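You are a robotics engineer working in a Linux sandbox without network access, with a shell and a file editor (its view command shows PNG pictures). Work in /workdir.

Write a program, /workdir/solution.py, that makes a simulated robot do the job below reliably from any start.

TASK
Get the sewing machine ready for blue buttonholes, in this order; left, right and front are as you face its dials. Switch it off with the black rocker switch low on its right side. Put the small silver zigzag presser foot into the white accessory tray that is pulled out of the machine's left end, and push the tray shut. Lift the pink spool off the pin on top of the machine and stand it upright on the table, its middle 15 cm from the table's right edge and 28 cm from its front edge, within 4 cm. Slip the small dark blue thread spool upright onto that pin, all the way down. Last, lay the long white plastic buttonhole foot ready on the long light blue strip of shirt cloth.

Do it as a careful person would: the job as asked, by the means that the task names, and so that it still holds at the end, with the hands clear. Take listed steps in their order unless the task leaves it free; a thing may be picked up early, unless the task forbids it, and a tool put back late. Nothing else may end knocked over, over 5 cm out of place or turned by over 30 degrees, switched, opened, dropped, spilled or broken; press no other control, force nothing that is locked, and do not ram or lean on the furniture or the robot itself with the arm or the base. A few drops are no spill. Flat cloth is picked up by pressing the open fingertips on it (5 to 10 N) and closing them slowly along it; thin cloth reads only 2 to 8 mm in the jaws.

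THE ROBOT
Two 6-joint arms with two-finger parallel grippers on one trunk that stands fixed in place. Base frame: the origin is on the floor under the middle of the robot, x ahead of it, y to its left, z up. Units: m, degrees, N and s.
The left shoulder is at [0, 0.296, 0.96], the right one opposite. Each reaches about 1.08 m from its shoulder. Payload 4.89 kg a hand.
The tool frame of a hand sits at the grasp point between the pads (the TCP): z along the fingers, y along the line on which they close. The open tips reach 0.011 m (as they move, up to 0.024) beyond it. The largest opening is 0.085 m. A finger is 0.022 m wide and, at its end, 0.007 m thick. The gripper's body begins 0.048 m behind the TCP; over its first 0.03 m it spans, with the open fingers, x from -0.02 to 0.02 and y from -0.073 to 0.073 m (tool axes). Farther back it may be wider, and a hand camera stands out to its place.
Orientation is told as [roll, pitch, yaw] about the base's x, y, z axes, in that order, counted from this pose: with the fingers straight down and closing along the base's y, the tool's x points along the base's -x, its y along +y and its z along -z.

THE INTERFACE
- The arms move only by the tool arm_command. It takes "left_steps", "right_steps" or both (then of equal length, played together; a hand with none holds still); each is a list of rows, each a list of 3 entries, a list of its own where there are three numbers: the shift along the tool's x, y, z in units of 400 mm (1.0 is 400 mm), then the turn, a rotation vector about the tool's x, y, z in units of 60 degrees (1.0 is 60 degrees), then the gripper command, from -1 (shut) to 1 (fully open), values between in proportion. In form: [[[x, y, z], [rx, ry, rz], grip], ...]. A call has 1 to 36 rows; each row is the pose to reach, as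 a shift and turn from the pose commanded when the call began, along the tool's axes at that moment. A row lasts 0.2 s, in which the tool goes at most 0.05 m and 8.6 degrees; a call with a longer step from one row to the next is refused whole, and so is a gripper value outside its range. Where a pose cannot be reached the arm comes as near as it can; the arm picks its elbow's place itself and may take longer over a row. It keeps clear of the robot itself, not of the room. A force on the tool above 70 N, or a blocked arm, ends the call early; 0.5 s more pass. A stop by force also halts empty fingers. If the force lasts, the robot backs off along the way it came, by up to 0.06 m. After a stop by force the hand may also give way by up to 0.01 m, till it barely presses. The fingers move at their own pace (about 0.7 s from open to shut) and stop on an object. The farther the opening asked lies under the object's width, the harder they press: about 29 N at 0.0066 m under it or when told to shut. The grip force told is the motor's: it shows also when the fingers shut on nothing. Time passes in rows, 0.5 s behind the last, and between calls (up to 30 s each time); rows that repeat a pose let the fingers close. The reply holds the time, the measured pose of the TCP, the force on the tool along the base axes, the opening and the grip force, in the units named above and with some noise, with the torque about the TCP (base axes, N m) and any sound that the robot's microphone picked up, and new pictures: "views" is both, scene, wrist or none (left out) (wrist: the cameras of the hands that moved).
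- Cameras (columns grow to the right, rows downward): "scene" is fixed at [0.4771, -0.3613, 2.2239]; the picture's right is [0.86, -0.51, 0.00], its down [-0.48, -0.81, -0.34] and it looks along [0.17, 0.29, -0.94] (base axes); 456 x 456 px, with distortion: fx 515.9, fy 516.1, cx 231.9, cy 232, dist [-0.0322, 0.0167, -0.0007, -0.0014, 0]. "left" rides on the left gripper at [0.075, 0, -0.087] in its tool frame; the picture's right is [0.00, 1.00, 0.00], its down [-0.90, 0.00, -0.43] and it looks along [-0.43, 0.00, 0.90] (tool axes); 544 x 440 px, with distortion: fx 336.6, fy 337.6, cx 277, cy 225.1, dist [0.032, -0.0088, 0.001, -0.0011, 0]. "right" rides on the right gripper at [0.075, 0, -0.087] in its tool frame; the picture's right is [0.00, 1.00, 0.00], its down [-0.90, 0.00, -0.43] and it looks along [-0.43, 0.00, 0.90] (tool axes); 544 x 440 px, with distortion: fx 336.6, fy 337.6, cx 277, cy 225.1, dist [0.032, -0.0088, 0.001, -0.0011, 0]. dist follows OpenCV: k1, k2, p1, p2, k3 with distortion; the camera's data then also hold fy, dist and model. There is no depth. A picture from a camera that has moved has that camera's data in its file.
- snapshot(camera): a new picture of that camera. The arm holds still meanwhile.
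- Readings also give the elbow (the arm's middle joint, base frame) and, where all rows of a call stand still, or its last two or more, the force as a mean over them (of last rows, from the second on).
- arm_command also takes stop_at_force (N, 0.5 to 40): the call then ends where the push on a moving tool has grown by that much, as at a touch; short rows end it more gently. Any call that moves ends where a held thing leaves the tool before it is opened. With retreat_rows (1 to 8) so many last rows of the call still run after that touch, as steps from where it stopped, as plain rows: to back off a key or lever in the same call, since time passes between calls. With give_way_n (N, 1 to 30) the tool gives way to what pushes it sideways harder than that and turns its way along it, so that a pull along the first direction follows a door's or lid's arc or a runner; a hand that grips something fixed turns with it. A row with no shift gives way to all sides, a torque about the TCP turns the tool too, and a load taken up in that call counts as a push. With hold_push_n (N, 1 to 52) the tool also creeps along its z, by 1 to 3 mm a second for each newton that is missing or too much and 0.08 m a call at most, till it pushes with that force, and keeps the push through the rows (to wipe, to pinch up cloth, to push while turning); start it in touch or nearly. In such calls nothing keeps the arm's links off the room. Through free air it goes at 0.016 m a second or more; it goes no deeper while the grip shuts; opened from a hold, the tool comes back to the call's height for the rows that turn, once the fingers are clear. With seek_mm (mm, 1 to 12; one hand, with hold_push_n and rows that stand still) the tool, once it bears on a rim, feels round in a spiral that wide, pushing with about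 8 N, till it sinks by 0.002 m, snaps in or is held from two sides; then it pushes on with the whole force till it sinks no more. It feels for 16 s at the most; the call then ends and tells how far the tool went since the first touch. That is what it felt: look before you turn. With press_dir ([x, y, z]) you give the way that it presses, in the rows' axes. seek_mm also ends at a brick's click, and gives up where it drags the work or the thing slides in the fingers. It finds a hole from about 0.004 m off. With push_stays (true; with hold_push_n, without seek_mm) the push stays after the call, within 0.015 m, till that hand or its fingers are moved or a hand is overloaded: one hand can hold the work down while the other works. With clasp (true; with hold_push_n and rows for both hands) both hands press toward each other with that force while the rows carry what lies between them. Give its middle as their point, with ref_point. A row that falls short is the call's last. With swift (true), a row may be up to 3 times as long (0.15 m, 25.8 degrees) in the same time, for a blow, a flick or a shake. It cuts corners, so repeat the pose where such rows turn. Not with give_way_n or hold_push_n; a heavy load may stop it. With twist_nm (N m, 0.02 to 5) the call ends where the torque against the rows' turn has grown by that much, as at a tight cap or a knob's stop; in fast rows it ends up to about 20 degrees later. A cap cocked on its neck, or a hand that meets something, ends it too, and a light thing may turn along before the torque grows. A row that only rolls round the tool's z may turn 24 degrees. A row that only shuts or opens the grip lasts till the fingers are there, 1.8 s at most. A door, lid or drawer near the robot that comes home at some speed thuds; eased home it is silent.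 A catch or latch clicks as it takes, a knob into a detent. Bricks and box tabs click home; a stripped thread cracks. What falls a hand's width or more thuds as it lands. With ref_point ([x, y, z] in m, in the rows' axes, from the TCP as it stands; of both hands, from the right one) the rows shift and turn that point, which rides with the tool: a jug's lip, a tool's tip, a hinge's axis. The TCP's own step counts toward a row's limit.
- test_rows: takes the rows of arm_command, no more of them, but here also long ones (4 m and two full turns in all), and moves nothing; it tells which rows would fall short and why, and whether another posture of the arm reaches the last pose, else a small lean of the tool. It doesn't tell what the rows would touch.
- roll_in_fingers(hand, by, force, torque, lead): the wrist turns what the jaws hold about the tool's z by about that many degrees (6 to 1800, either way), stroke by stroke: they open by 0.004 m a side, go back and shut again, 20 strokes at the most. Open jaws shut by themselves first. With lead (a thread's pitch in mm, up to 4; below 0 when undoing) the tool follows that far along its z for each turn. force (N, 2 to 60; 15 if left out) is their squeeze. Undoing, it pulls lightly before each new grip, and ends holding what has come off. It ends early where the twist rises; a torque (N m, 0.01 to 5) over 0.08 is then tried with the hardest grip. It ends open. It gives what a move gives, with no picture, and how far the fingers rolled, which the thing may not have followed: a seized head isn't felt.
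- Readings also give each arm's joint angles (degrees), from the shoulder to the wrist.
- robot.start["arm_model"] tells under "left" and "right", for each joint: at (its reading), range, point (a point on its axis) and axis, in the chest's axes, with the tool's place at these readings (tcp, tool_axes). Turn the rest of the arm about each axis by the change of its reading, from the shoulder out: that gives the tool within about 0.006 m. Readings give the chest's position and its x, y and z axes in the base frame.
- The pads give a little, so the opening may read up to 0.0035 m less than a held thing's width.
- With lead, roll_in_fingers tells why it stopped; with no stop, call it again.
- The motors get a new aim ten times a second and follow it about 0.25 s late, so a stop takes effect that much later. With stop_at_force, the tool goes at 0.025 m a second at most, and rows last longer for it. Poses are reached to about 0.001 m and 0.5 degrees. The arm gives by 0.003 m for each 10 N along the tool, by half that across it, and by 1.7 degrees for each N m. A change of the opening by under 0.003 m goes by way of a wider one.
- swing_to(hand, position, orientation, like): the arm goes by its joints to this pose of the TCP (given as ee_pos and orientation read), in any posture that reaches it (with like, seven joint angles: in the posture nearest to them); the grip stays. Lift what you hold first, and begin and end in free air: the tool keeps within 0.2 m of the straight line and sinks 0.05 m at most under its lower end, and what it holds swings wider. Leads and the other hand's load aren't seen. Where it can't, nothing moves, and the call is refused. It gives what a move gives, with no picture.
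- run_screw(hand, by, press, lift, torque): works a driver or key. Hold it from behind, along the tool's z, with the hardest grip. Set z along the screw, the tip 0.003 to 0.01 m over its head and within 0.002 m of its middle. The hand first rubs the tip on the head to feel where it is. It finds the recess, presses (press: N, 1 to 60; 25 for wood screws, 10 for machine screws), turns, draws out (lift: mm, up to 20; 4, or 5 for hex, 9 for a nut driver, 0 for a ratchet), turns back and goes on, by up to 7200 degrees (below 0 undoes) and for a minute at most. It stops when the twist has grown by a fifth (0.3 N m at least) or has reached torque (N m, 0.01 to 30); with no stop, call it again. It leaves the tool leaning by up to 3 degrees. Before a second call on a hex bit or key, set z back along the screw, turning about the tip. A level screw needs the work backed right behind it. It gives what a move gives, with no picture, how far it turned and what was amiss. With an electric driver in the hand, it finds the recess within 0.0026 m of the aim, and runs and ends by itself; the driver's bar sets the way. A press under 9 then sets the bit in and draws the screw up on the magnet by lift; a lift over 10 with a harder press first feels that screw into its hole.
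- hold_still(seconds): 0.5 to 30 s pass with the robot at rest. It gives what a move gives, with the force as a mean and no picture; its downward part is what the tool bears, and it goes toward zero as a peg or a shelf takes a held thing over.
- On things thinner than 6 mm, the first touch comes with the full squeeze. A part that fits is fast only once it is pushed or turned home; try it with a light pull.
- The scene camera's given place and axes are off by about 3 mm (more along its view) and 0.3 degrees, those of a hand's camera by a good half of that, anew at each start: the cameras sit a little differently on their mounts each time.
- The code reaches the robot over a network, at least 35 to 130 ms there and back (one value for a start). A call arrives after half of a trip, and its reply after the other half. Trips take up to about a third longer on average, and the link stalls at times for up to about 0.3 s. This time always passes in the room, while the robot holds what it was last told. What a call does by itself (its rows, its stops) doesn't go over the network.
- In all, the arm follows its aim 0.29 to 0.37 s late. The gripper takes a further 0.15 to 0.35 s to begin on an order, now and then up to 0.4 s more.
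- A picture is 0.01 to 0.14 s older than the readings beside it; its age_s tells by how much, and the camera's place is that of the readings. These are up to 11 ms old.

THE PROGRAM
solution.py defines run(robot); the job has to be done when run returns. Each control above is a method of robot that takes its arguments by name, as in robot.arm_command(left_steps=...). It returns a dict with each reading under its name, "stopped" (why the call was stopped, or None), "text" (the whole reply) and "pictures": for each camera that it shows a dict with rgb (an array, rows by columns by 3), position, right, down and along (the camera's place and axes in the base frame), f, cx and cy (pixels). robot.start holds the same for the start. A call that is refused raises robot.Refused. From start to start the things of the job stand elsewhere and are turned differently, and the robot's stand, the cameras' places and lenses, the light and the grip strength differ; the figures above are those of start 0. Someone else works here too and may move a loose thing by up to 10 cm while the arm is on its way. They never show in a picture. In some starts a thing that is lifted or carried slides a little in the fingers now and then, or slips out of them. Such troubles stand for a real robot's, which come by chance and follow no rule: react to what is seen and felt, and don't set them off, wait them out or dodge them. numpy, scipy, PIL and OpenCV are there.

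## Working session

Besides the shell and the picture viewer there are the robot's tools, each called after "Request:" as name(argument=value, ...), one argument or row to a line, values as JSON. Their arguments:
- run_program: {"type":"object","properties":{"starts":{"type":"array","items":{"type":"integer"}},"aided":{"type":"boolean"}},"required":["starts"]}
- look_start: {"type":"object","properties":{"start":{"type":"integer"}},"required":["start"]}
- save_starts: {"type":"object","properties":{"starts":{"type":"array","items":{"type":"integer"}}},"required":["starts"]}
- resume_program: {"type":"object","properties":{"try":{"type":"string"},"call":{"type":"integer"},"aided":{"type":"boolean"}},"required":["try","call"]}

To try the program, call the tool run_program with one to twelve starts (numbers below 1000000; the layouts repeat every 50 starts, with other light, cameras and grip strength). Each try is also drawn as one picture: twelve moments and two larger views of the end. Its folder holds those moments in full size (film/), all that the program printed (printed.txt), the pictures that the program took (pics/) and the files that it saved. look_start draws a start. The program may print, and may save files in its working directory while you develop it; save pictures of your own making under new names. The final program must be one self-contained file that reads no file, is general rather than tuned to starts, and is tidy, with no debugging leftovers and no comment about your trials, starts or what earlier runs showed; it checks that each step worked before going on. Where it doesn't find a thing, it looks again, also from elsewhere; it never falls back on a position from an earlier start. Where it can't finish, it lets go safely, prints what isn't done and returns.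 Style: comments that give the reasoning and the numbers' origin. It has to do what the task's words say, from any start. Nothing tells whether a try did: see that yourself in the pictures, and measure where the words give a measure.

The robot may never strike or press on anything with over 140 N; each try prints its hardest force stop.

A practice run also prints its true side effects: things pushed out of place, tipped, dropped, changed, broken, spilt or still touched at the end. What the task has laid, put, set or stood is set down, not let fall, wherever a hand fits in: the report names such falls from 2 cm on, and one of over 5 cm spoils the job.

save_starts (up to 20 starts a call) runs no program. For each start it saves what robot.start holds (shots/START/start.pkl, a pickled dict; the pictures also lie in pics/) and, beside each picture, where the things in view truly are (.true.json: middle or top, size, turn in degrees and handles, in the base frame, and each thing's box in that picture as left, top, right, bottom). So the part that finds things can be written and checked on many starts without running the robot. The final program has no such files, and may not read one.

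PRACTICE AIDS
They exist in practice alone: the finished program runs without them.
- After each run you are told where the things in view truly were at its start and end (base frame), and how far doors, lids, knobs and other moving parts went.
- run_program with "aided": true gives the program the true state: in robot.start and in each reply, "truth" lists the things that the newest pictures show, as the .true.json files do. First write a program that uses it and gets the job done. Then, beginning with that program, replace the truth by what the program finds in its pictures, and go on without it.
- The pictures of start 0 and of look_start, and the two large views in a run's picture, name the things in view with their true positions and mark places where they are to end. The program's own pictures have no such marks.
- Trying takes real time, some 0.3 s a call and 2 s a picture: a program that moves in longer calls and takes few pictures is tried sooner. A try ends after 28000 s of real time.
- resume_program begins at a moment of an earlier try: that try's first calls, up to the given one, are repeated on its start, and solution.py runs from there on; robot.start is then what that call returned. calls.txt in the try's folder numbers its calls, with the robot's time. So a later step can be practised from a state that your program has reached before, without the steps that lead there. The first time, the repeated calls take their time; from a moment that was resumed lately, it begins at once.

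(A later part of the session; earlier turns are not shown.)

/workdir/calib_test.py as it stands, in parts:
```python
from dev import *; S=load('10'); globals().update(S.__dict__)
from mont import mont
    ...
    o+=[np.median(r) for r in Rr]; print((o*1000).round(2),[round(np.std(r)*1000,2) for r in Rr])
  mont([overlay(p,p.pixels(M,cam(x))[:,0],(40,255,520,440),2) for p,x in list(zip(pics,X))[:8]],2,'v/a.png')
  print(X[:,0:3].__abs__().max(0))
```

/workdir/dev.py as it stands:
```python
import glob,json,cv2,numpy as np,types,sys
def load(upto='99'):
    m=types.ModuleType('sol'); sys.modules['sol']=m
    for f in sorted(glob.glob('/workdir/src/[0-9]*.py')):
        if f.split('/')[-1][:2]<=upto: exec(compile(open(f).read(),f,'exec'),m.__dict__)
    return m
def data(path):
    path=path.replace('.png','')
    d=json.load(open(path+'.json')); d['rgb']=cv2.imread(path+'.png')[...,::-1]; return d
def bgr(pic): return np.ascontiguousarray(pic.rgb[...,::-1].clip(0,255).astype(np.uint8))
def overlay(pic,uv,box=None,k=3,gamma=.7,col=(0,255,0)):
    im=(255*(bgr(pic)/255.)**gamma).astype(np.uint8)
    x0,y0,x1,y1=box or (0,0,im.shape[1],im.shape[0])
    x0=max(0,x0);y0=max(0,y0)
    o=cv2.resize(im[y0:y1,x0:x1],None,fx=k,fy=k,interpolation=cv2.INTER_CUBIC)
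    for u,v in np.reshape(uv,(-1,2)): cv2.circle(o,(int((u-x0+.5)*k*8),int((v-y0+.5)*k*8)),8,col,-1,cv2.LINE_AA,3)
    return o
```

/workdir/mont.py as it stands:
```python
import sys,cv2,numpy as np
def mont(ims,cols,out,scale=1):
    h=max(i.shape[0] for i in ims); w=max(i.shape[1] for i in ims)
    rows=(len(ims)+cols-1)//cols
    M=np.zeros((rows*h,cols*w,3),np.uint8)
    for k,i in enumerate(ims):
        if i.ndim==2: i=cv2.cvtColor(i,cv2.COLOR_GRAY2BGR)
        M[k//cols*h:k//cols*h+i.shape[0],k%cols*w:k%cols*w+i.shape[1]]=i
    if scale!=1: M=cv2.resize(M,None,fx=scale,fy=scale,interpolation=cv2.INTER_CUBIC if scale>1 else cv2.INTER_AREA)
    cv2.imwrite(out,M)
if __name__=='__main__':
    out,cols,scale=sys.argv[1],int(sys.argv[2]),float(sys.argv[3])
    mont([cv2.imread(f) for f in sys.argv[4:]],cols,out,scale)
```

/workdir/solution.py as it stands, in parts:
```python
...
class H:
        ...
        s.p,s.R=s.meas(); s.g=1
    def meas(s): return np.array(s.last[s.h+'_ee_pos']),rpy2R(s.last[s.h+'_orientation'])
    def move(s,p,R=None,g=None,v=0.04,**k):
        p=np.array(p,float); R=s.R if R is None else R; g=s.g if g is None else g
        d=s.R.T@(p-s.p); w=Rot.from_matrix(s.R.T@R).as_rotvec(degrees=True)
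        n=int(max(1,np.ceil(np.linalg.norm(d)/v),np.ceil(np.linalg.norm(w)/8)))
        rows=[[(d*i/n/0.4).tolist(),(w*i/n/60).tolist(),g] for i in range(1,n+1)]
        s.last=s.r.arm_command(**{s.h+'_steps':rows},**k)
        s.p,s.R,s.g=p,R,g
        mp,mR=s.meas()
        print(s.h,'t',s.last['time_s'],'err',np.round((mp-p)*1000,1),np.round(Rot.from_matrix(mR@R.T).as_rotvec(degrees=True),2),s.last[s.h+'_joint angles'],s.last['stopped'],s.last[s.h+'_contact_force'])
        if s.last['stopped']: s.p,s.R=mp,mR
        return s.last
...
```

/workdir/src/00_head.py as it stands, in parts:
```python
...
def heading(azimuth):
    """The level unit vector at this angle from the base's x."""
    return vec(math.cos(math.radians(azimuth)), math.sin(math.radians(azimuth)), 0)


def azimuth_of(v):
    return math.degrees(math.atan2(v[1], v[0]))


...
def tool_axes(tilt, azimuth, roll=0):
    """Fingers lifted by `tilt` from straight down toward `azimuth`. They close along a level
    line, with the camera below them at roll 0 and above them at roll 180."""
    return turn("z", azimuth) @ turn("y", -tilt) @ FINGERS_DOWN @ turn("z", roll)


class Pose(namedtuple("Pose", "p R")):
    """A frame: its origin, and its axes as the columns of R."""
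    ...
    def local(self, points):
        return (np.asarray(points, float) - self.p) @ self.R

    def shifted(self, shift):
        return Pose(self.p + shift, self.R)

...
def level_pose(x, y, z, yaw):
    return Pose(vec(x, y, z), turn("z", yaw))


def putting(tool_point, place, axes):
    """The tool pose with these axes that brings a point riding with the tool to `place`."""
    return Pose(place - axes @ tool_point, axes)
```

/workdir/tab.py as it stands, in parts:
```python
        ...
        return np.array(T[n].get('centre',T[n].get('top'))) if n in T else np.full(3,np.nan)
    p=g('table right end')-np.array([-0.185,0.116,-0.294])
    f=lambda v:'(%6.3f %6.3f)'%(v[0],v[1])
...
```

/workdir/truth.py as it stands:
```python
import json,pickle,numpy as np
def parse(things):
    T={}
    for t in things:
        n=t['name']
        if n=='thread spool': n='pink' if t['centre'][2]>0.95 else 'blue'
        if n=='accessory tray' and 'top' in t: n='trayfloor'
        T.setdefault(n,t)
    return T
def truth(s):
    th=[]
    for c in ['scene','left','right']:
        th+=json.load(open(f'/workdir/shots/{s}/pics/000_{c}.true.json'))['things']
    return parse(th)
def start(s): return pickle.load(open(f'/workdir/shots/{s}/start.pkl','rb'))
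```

View /workdir/v/a.png

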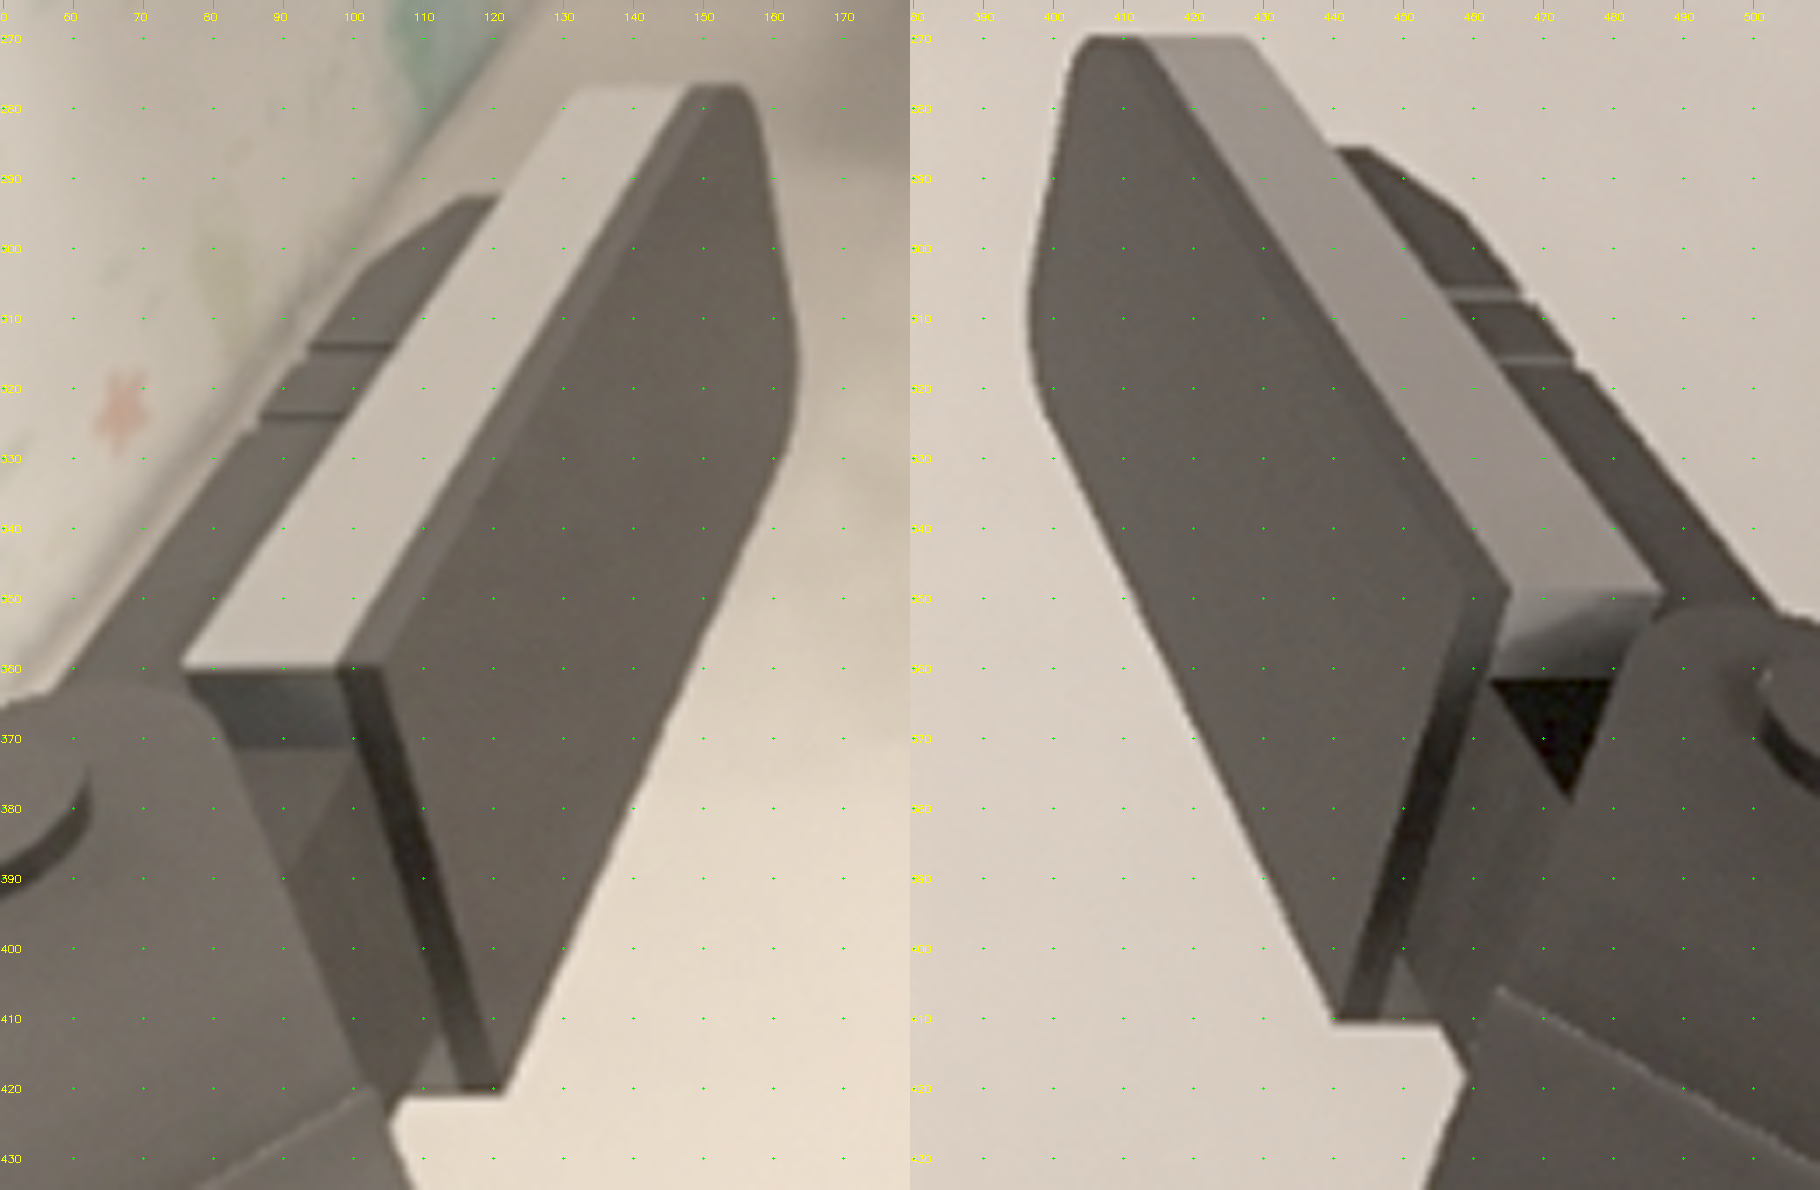

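```bash
cd /workdir; cat >> dev.py <<'E'
def into(g,upto='99'):
    m=load(upto); g.update({k:v for k,v in m.__dict__.items() if not k.startswith('__')}); return m
E
sed -i "s/S=load('10'); globals().update(S.__dict__)/S=into(globals(),'10')/; s/\[:8\]\],2,/[:4]],2,/" calib_test.py; time python3 calib_test.py
```

```text
0 mean [ 0.31  0.1   0.32 -0.16 -0.1   0.08] sd [1.15 1.03 1.84 0.25 0.13 0.18] support [0.42 0.56 0.68 0.74]
[ 0.03  0.34  0.23  0.3   0.45 -0.08  0.12] [np.float64(0.13), np.float64(0.18), np.float64(0.12), np.float64(0.07), np.float64(0.1), np.float64(0.13), np.float64(0.35)]
1 mean [ 0.   -0.15  0.09 -0.06  0.03  0.01] sd [1.15 0.93 1.94 0.12 0.1  0.11] support [0.53 0.78 0.88 0.96]
[ 0.04  0.31  0.11  0.29  0.46 -0.04 -0.01] [np.float64(0.12), np.float64(0.11), np.float64(0.05), np.float64(0.09), np.float64(0.07), np.float64(0.12), np.float64(0.26)]
2 mean [-0.01 -0.04  0.02 -0.01  0.03  0.  ] sd [1.15 0.88 1.99 0.11 0.09 0.11] support [0.55 0.81 0.89 0.96]
[ 0.04  0.29  0.07  0.29  0.46 -0.02 -0.06] [np.float64(0.11), np.float64(0.09), np.float64(0.05), np.float64(0.08), np.float64(0.07), np.float64(0.12), np.float64(0.25)]
[0.00312537 0.002375   0.00471959]
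real	0m32.039s
user	0m30.749s
sys	0m0.981s
```

```bash
cd /workdir; cat > src/20_arm.py <<'E'
# ---------------------------------------------------------------------------------------------
# The arms: reach, and clearance from the room
# ---------------------------------------------------------------------------------------------

WIDEST = 0.085
FINGER_HALF_WIDTH = 0.011
FINGER_THICKNESS = 0.0075
MIRROR = np.diag([1.0, -1.0, 1.0])


def tip_length(opening):
    """How far the fingertips reach beyond the TCP. They swing on links of 57.5 mm, which gives
    the 11 mm (open) and 24 mm (shut) of the robot's data."""
    return math.sqrt(0.0575 ** 2 - (opening / 2 - 0.0057) ** 2) - 0.033


def gripper_balls(opening):
    """Balls (x, y, z, radius; tool frame) that cover the hand: first the pads, then the rest."""
    tip, half = tip_length(opening), opening / 2
    pads = [(x, side * (half + 0.004), tip - back, 0.004)
            for side in (-1, 1) for x in (-0.007, 0.007) for back in (0.004, 0.016, 0.03)]
    rest = [(0, 0, -0.11, 0.04), (-0.04, 0, -0.115, 0.022), (0.08, 0, -0.095, 0.026), (0.055, 0, -0.12, 0.015)]
    for side in (-1, 1):
        rest += [(0, side * 0.058, -0.072, 0.016), (0, side * 0.018, -0.085, 0.028)]
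        for x in (-1, 1):
            rest += [(x * 0.013, side * (half + 0.0075), tip - 0.0445, 0.0065),
                     (x * 0.013, side * (half / 2 + 0.01), tip / 2 - 0.06, 0.0065),
                     (x * 0.008, side * (half + 0.0255), tip - 0.051, 0.0065)]
    return np.array(pads), np.array(rest)


class Arm:
    """Closed-form kinematics of one arm, with the elbow up and the wrist as at the start.

    The lengths come from robot.start["arm_model"]. The left arm is the right one's mirror image."""

    def __init__(self, start, side):
        model = start["arm_model"][side]
        joints = [0, 1, 3, 4, 5, 6]   # the third of the seven readings is not a joint
        self.mirror = MIRROR if side == "left" else np.eye(3)
        points = (np.array(model["point"])[joints] + start["chest position"]) @ self.mirror
        tcp = (np.array(model["tcp"]) + start["chest position"]) @ self.mirror
        across = heading(model["at"][0] + 90)
        self.shoulder = points[0]
        self.limits = np.array(model["range"], float)[joints]

        def in_plane(v):
            return np.linalg.norm(v - (v @ across) * across)

        self.upper, self.fore = in_plane(points[2] - points[1]), in_plane(points[3] - points[2])
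        self.offset = (points[4] - points[0]) @ across
        tool_z = np.array(model["tool_axes"][2]) @ self.mirror
        self.hand = (tcp - points[4]) @ tool_z
        self.link = np.linalg.norm(tcp - self.hand * tool_z - points[4])

    def joints(self, pose, spare=0.006):
        """The joint angles for a pose, or None. `spare` of the stretch is kept, as the model is
        good to 6 mm only."""
        axes = self.mirror @ pose.R @ self.mirror
        tool_x, tool_z = axes[:, 0], axes[:, 2]
        wrist = pose.p @ self.mirror - self.hand * tool_z - self.shoulder
        far = math.hypot(wrist[0], wrist[1])
        if far < self.offset + 0.1:
            return None
        pan = azimuth_of(wrist) - math.degrees(math.asin(self.offset / far))
        out, across = heading(pan), heading(pan + 90)
        z_out, z_across, z_up = tool_z @ out, tool_z @ across, tool_z[2]
        level = math.hypot(z_out, z_up)
        if level < 0.26:   # within 15 degrees of the wrist's dead point
            return None
        link_out, link_up = -z_up / level, z_out / level
        a, b = wrist @ out - self.link * link_out, wrist[2] - self.link * link_up
        stretch = math.hypot(a, b)
        if not 0.2 < stretch < self.upper + self.fore - spare:
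            return None
        elbow = math.acos((stretch ** 2 - self.upper ** 2 - self.fore ** 2) / (2 * self.upper * self.fore))
        lift = math.atan2(a, b) - math.atan2(self.fore * math.sin(elbow), self.upper + self.fore * math.cos(elbow))
        back = -(link_out * out + link_up * UP)
        roll = math.atan2(-(back @ axes[:, 1]), back @ tool_x)
        angles = np.degrees([math.radians(pan), lift, elbow, lift + elbow + math.atan2(link_up, link_out),
                             math.acos(z_across), roll])
        within = (angles > self.limits[:, 0] + 2) & (angles < self.limits[:, 1] - 2)
        return angles if within.all() else None

    def chain(self, angles):
        """The tool's pose and balls (x, y, z, radius) along the links, for these joint angles."""
        pan, lift, elbow, pitch, bend, roll = angles
        out, across = heading(pan), heading(pan + 90)

        def leaning(angle):
            return math.sin(math.radians(angle)) * out + math.cos(math.radians(angle)) * UP

        at_elbow = self.shoulder + self.upper * leaning(lift)
        at_pitch = at_elbow + self.fore * leaning(lift + elbow)
        link = leaning(lift + elbow - pitch + 90)
        at_bend = at_pitch + self.offset * across
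        at_roll = at_bend + self.link * link
        tool_z = math.cos(math.radians(bend)) * across + math.sin(math.radians(bend)) * leaning(lift + elbow - pitch + 180)
        tool_x = -math.cos(math.radians(roll)) * link - math.sin(math.radians(roll)) * np.cross(tool_z, link)
        axes = np.column_stack([tool_x, np.cross(tool_z, tool_x), tool_z])
        inner = self.offset * across
        tubes = [(self.shoulder + inner, at_elbow + inner, 0.065, 5), (at_elbow, at_pitch, 0.05, 6),
                 (at_pitch - 0.02 * across, at_bend, 0.045, 4), (at_bend - 0.02 * link, at_roll, 0.045, 4),
                 (at_roll - 0.02 * tool_z, at_roll + 0.1 * tool_z, 0.042, 4)]
        balls = np.vstack([np.c_[np.linspace(a, b, n) @ self.mirror, np.full(n, r)] for a, b, r, n in tubes])
        return Pose((at_roll + self.hand * tool_z) @ self.mirror, self.mirror @ axes @ self.mirror), balls


def box_gaps(balls, boxes, frame):
    """The gap of each ball to each box (rows of x, y and z limits in `frame`)."""
    centres = frame.local(balls[:, :3])[:, None]
    outside = np.maximum(boxes[:, 0::2] - centres, centres - boxes[:, 1::2])
    return np.linalg.norm(np.maximum(outside, 0), axis=2) + np.minimum(outside.max(axis=2), 0) - balls[:, 3:]


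def ball_gaps(balls, others):
    return np.linalg.norm(balls[:, None, :3] - others[:, :3], axis=2) - balls[:, 3:] - others[:, 3]


E
cat > src/25_room.py <<'E'
# ---------------------------------------------------------------------------------------------
# The workplace
# ---------------------------------------------------------------------------------------------
# The machine's frame has its origin on the floor under the spool pin, x toward the machine's back
# and y to its left. The table's frame lies on the floor under its front right corner, with the
# same directions. So z is the height above the floor in both.

TABLE_Z = 0.76
PIN_SEAT_Z, PIN_TIP_Z, PIN_RADIUS = 1.054, 1.114, 0.0025
SWITCH_OFF = vec(-0.046, -0.0765, 0.8115)   # the middle of the rocker's lower half, marked O
TRAY_TRAVEL = 0.1
TRAY_TOP_Z, BIN_FLOOR_Z = 0.845, 0.782
TRAY_END_Y = 0.385                          # the end face, pulled out
BIN_X, BIN_Y = (-0.062, -0.02), (0.241, 0.335)

SPOOL_RADIUS, SPOOL_HEIGHT, THREAD_RADIUS = 0.0145, 0.054, 0.013
ZIGZAG_SIZE = vec(0.031, 0.016, 0.006)
BUTTONHOLE_SIZE = vec(0.107, 0.02, 0.009)

MACHINE_BOXES = np.array([
    [-0.085, 0.03, -0.072, 0.222, TABLE_Z, 1.052],      # body and head
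    [-0.105, -0.08, -0.055, 0.21, 0.855, 1.035],        # dials and keys
    [-0.097, 0.03, -0.072, 0.222, TABLE_Z, 0.845],      # bed
    [-0.097, 0.025, 0.2, 0.29, TABLE_Z, 0.78],          # base plate
    [-0.063, 0.023, 0.2, 0.236, TABLE_Z, TRAY_TOP_Z],   # free arm
    [-0.065, 0.02, -0.1, -0.07, 0.955, 1.04],           # hand wheel
    [-0.052, -0.036, -0.04, -0.015, 1.05, 1.075],       # bobbin winder
    [-0.012, 0.06, -0.16, -0.07, 0.4, 0.826],           # leads
    [0.28, 1.0, -2.0, 2.0, 0.0, 3.0],                   # back wall
    [-2.0, 1.0, -2.0, -0.78, 0.0, 3.0],                 # side wall
    [0.03, 0.3, 0.29, 1.5, 1.3, 1.4],                   # shelf
    [0.15, 0.3, 0.42, 0.62, 0.9, 1.3],                  # lamp
    [0.11, 0.3, 0.24, 1.5, TABLE_Z, 0.9],               # thread rack and jars
    [-0.25, 0.3, 0.58, 1.5, TABLE_Z, 0.8],              # other sewing things
])
TRAY_BOXES = np.array([                                 # pulled out
    [-0.092, -0.0625, 0.221, 0.385, TABLE_Z, TRAY_TOP_Z],   # front cover
    [-0.092, 0.018, 0.34, 0.389, TABLE_Z, TRAY_TOP_Z],      # end cap with its grip
    [-0.02, -0.016, 0.236, 0.34, TABLE_Z, 0.806],           # the bin's back wall
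])
PIN_BOX = np.array([[-0.015, 0.015, -0.015, 0.015, PIN_SEAT_Z, PIN_TIP_Z]])
TABLE_BOX = np.array([[0.0, 0.79, 0.0, 1.6, 0.65, TABLE_Z]])
ROBOT_BOXES = np.array([[-0.15, 0.17, -0.56, 0.56, 0.0, 0.8], [-0.15, 0.02, -0.05, 0.05, 0.8, 2.0]])   # plate, mast
BASE = level_pose(0, 0, 0, 0)


E
cat > reach.py <<'E'
from dev import *; S=into(globals(),'25')
from truth import *
d=start(0)
A={h:Arm(d,h) for h in('left','right')}
for h,a in A.items():
    print(h,a.shoulder,a.upper,a.fore,a.offset,a.link,a.hand)
    p=Pose(np.array(d[h+'_ee_pos']),Rotation.from_euler('xyz',d[h+'_orientation'],degrees=True).as_matrix()@FINGERS_DOWN)
    print(a.joints(p).round(1),d[h+'_joint angles'])
P=vec(.77,-.026,0)
for h,p,o,q in [('left',[-0.06,0.42,0.90],(30,-80),[-20.6, 27.4, 96.4, 117.8, 60.4, -102.3]),('right',[-0.06,-0.14,0.84],(45,75),[-4.4, 36.8, 104.5, 151.5, 45.9, -75.5])]:
    po=Pose(P+p,tool_axes(*o)); j=A[h].joints(po); print(j.round(1),q); c=A[h].chain(j)[0]; print(np.abs(c.p-po.p).max(),np.abs(c.R-po.R).max())
def gap(a,pose,M,w,boxes):
    j=a.joints(pose)
    if j is None: return None
    pads,rest=gripper_balls(w); g=np.vstack([pads,rest]); g=np.c_[pose(g[:,:3]),g[:,3]]
    b=a.chain(j)[1]; T=M.shifted(vec(-.515,-.074,0))
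    allb=np.vstack([g,b])
    return min(box_gaps(allb,boxes,M).min(),box_gaps(allb[len(pads):],TABLE_BOX,T).min(),box_gaps(allb[:-23],ROBOT_BOXES,BASE).min(),box_gaps(b[5:],ROBOT_BOXES,BASE).min())
stands=sorted({tuple((np.array(truth(s)['table right end']['top'])[:2]-[-.185,.116]).round(3)) for s in range(50)})
def rng(v): return '%d..%d(%d)'%(min(v),max(v),len(v)) if v else '-'
B=np.vstack([MACHINE_BOXES,TRAY_BOXES])
for x,y in stands:
    M=level_pose(x,y,0,0); out=f'{x:.2f} {y:6.3f} '
    for h in A:
      for tilt in (45,60):
        ok=[az for az in range(-90,91,3) if all((gap(A[h],putting(vec(0,0,.01),M([0,0,z]),tool_axes(tilt,az,180)),M,.03,B) or -1)>0.004 for z in (1.085,1.152))]
        ok2=[az for az in range(-120,121,6) if all((gap(A[h],putting(vec(0,0,.01),M([-.235,.076,z]),tool_axes(tilt,az,180)),M,.03,B) or -1)>0.012 for z in (.791,.9))]
        out+=f' | {h[0]}{tilt} pin {rng(ok):13s} tab {rng(ok2):14s}'
    print(out)
E
time python3 reach.py
```

```text
left [ 0.06   -0.4201  0.96  ] 0.4250074397872726 0.3919203206215073 0.13403510274813504 0.10000094411295635 0.24210431999999976
[25.6 -8.9 80.2 71.4 90.  25.6] [25.6, -8.9, 0.0, 80.2, 71.3, 90.0, 25.6]
right [ 0.06   -0.4199  0.96  ] 0.4249582592454444 0.39209065269127885 0.13401884879477782 0.09998354614245271 0.24210531999999998
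[  6.1 -12.9  77.8  64.9  89.9   6.1] [6.1, -12.9, 0.0, 77.8, 65.0, 89.9, 6.1]
[ -20.6   27.4   96.2  117.6   60.6 -102.2] [-20.6, 27.4, 96.4, 117.8, 60.4, -102.3]
1.1102230246251565e-16 2.220446049250313e-16
[ -4.3  36.9 104.6 152.   46.  -75.1] [-4.4, 36.8, 104.5, 151.5, 45.9, -75.5]
1.1102230246251565e-16 3.7470027081099033e-16
0.77 -0.226  | l45 pin -87..0(24)    tab -114..84(32)   | l60 pin -90..12(28)   tab -114..72(25)   | r45 pin -90..90(56)   tab -114..114(37)  | r60 pin -87..90(54)   tab -102..114(31) 
0.77 -0.126  | l45 pin -90..27(35)   tab -114..96(34)   | l60 pin -90..36(36)   tab -114..90(29)   | r45 pin -75..90(51)   tab -102..114(35)  | r60 pin -75..90(49)   tab -96..114(31)  
0.77 -0.026  | l45 pin -90..48(42)   tab -114..102(35)  | l60 pin -90..54(42)   tab -114..96(30)   | r45 pin -60..90(45)   tab -96..114(34)   | r60 pin -60..90(45)   tab -90..114(30)  
0.77  0.074  | l45 pin -90..66(48)   tab -114..114(37)  | l60 pin -90..69(48)   tab -114..102(31)  | r45 pin -39..90(39)   tab -84..114(32)   | r60 pin -45..90(39)   tab -72..114(27)  
0.77  0.174  | l45 pin -90..84(54)   tab -114..114(37)  | l60 pin -90..81(51)   tab -114..108(29)  | r45 pin -15..90(30)   tab -54..114(27)   | r60 pin -24..90(32)   tab -48..114(22)  
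0.82 -0.176  | l45 pin -78..0(22)    tab -114..90(33)   | l60 pin -90..15(29)   tab -114..78(26)   | r45 pin -75..90(51)   tab -108..114(35)  | r60 pin -75..90(49)   tab -96..114(29)  
0.82 -0.076  | l45 pin -90..30(36)   tab -114..102(35)  | l60 pin -90..36(36)   tab -114..90(29)   | r45 pin -57..90(45)   tab -102..114(35)  | r60 pin -60..90(44)   tab -90..114(30)  
0.82 -0.026  | l45 pin -90..39(39)   tab -114..102(34)  | l60 pin -90..45(39)   tab -114..96(29)   | r45 pin -51..90(43)   tab -96..114(33)   | r60 pin -54..90(42)   tab -90..114(30)  
0.82  0.024  | l45 pin -90..48(42)   tab -114..108(35)  | l60 pin -90..54(42)   tab -114..96(29)   | r45 pin -39..90(39)   tab -90..114(33)   | r60 pin -45..90(39)   tab -78..114(28)  
0.87 -0.126  | l45 pin -69..0(19)    tab -114..96(33)   | l60 pin -87..15(28)   tab -114..78(26)   | r45 pin -54..90(44)   tab -108..114(36)  | r60 pin -60..90(44)   tab -96..114(30)  
0.87 -0.076  | l45 pin -78..15(27)   tab -114..102(34)  | l60 pin -90..27(33)   tab -114..90(28)   | r45 pin -48..90(42)   tab -102..114(34)  | r60 pin -54..90(42)   tab -90..114(29)  
0.87 -0.026  | l45 pin -84..27(33)   tab -114..108(36)  | l60 pin -90..36(36)   tab -114..96(30)   | r45 pin -39..87(38)   tab -96..114(33)   | r60 pin -45..90(39)   tab -78..114(28)  
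0.87  0.024  | l45 pin -87..39(38)   tab -114..114(36)  | l60 pin -90..45(39)   tab -114..102(30)  | r45 pin -27..84(33)   tab -78..114(31)   | r60 pin -36..90(36)   tab -72..114(26)  
0.92 -0.076  | l45 pin -57..-6(12)   tab -114..96(33)   | l60 pin -75..12(23)   tab -114..84(27)   | r45 pin -33..78(32)   tab -96..114(33)   | r60 pin -42..87(36)   tab -84..114(28)  
0.92  0.024  | l45 pin -72..24(27)   tab -114..114(37)  | l60 pin -84..33(32)   tab -114..102(30)  | r45 pin -12..66(21)   tab -72..114(29)   | r60 pin -24..81(28)   tab -66..114(26)  
0.92  0.124  | l45 pin -78..42(35)   tab -114..114(37)  | l60 pin -87..51(41)   tab -114..108(31)  | r45 pin -             tab -48..114(25)   | r60 pin 0..69(17)     tab -42..114(22)  
0.97 -0.126  | l45 pin -             tab -114..72(29)   | l60 pin -             tab -114..66(24)   | r45 pin -27..63(26)   tab -96..114(33)   | r60 pin -39..75(32)   tab -84..114(27)  
0.97 -0.026  | l45 pin -30..-27(2)   tab -114..96(33)   | l60 pin -63..6(17)    tab -114..84(27)   | r45 pin -3..51(14)    tab -72..114(29)   | r60 pin -18..69(23)   tab -66..114(25)  
1.02 -0.176  | l45 pin -             tab -114..54(27)   | l60 pin -             tab -114..48(20)   | r45 pin -12..42(14)   tab -90..114(33)   | r60 pin -30..60(24)   tab -84..114(27)  
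1.02  0.024  | l45 pin -             tab -114..90(33)   | l60 pin -45..-3(8)    tab -114..84(27)   | r45 pin -             tab -54..114(27)   | r60 pin -             tab -48..114(22)  
real	0m11.267s
user	0m11.112s
sys	0m0.112s
```

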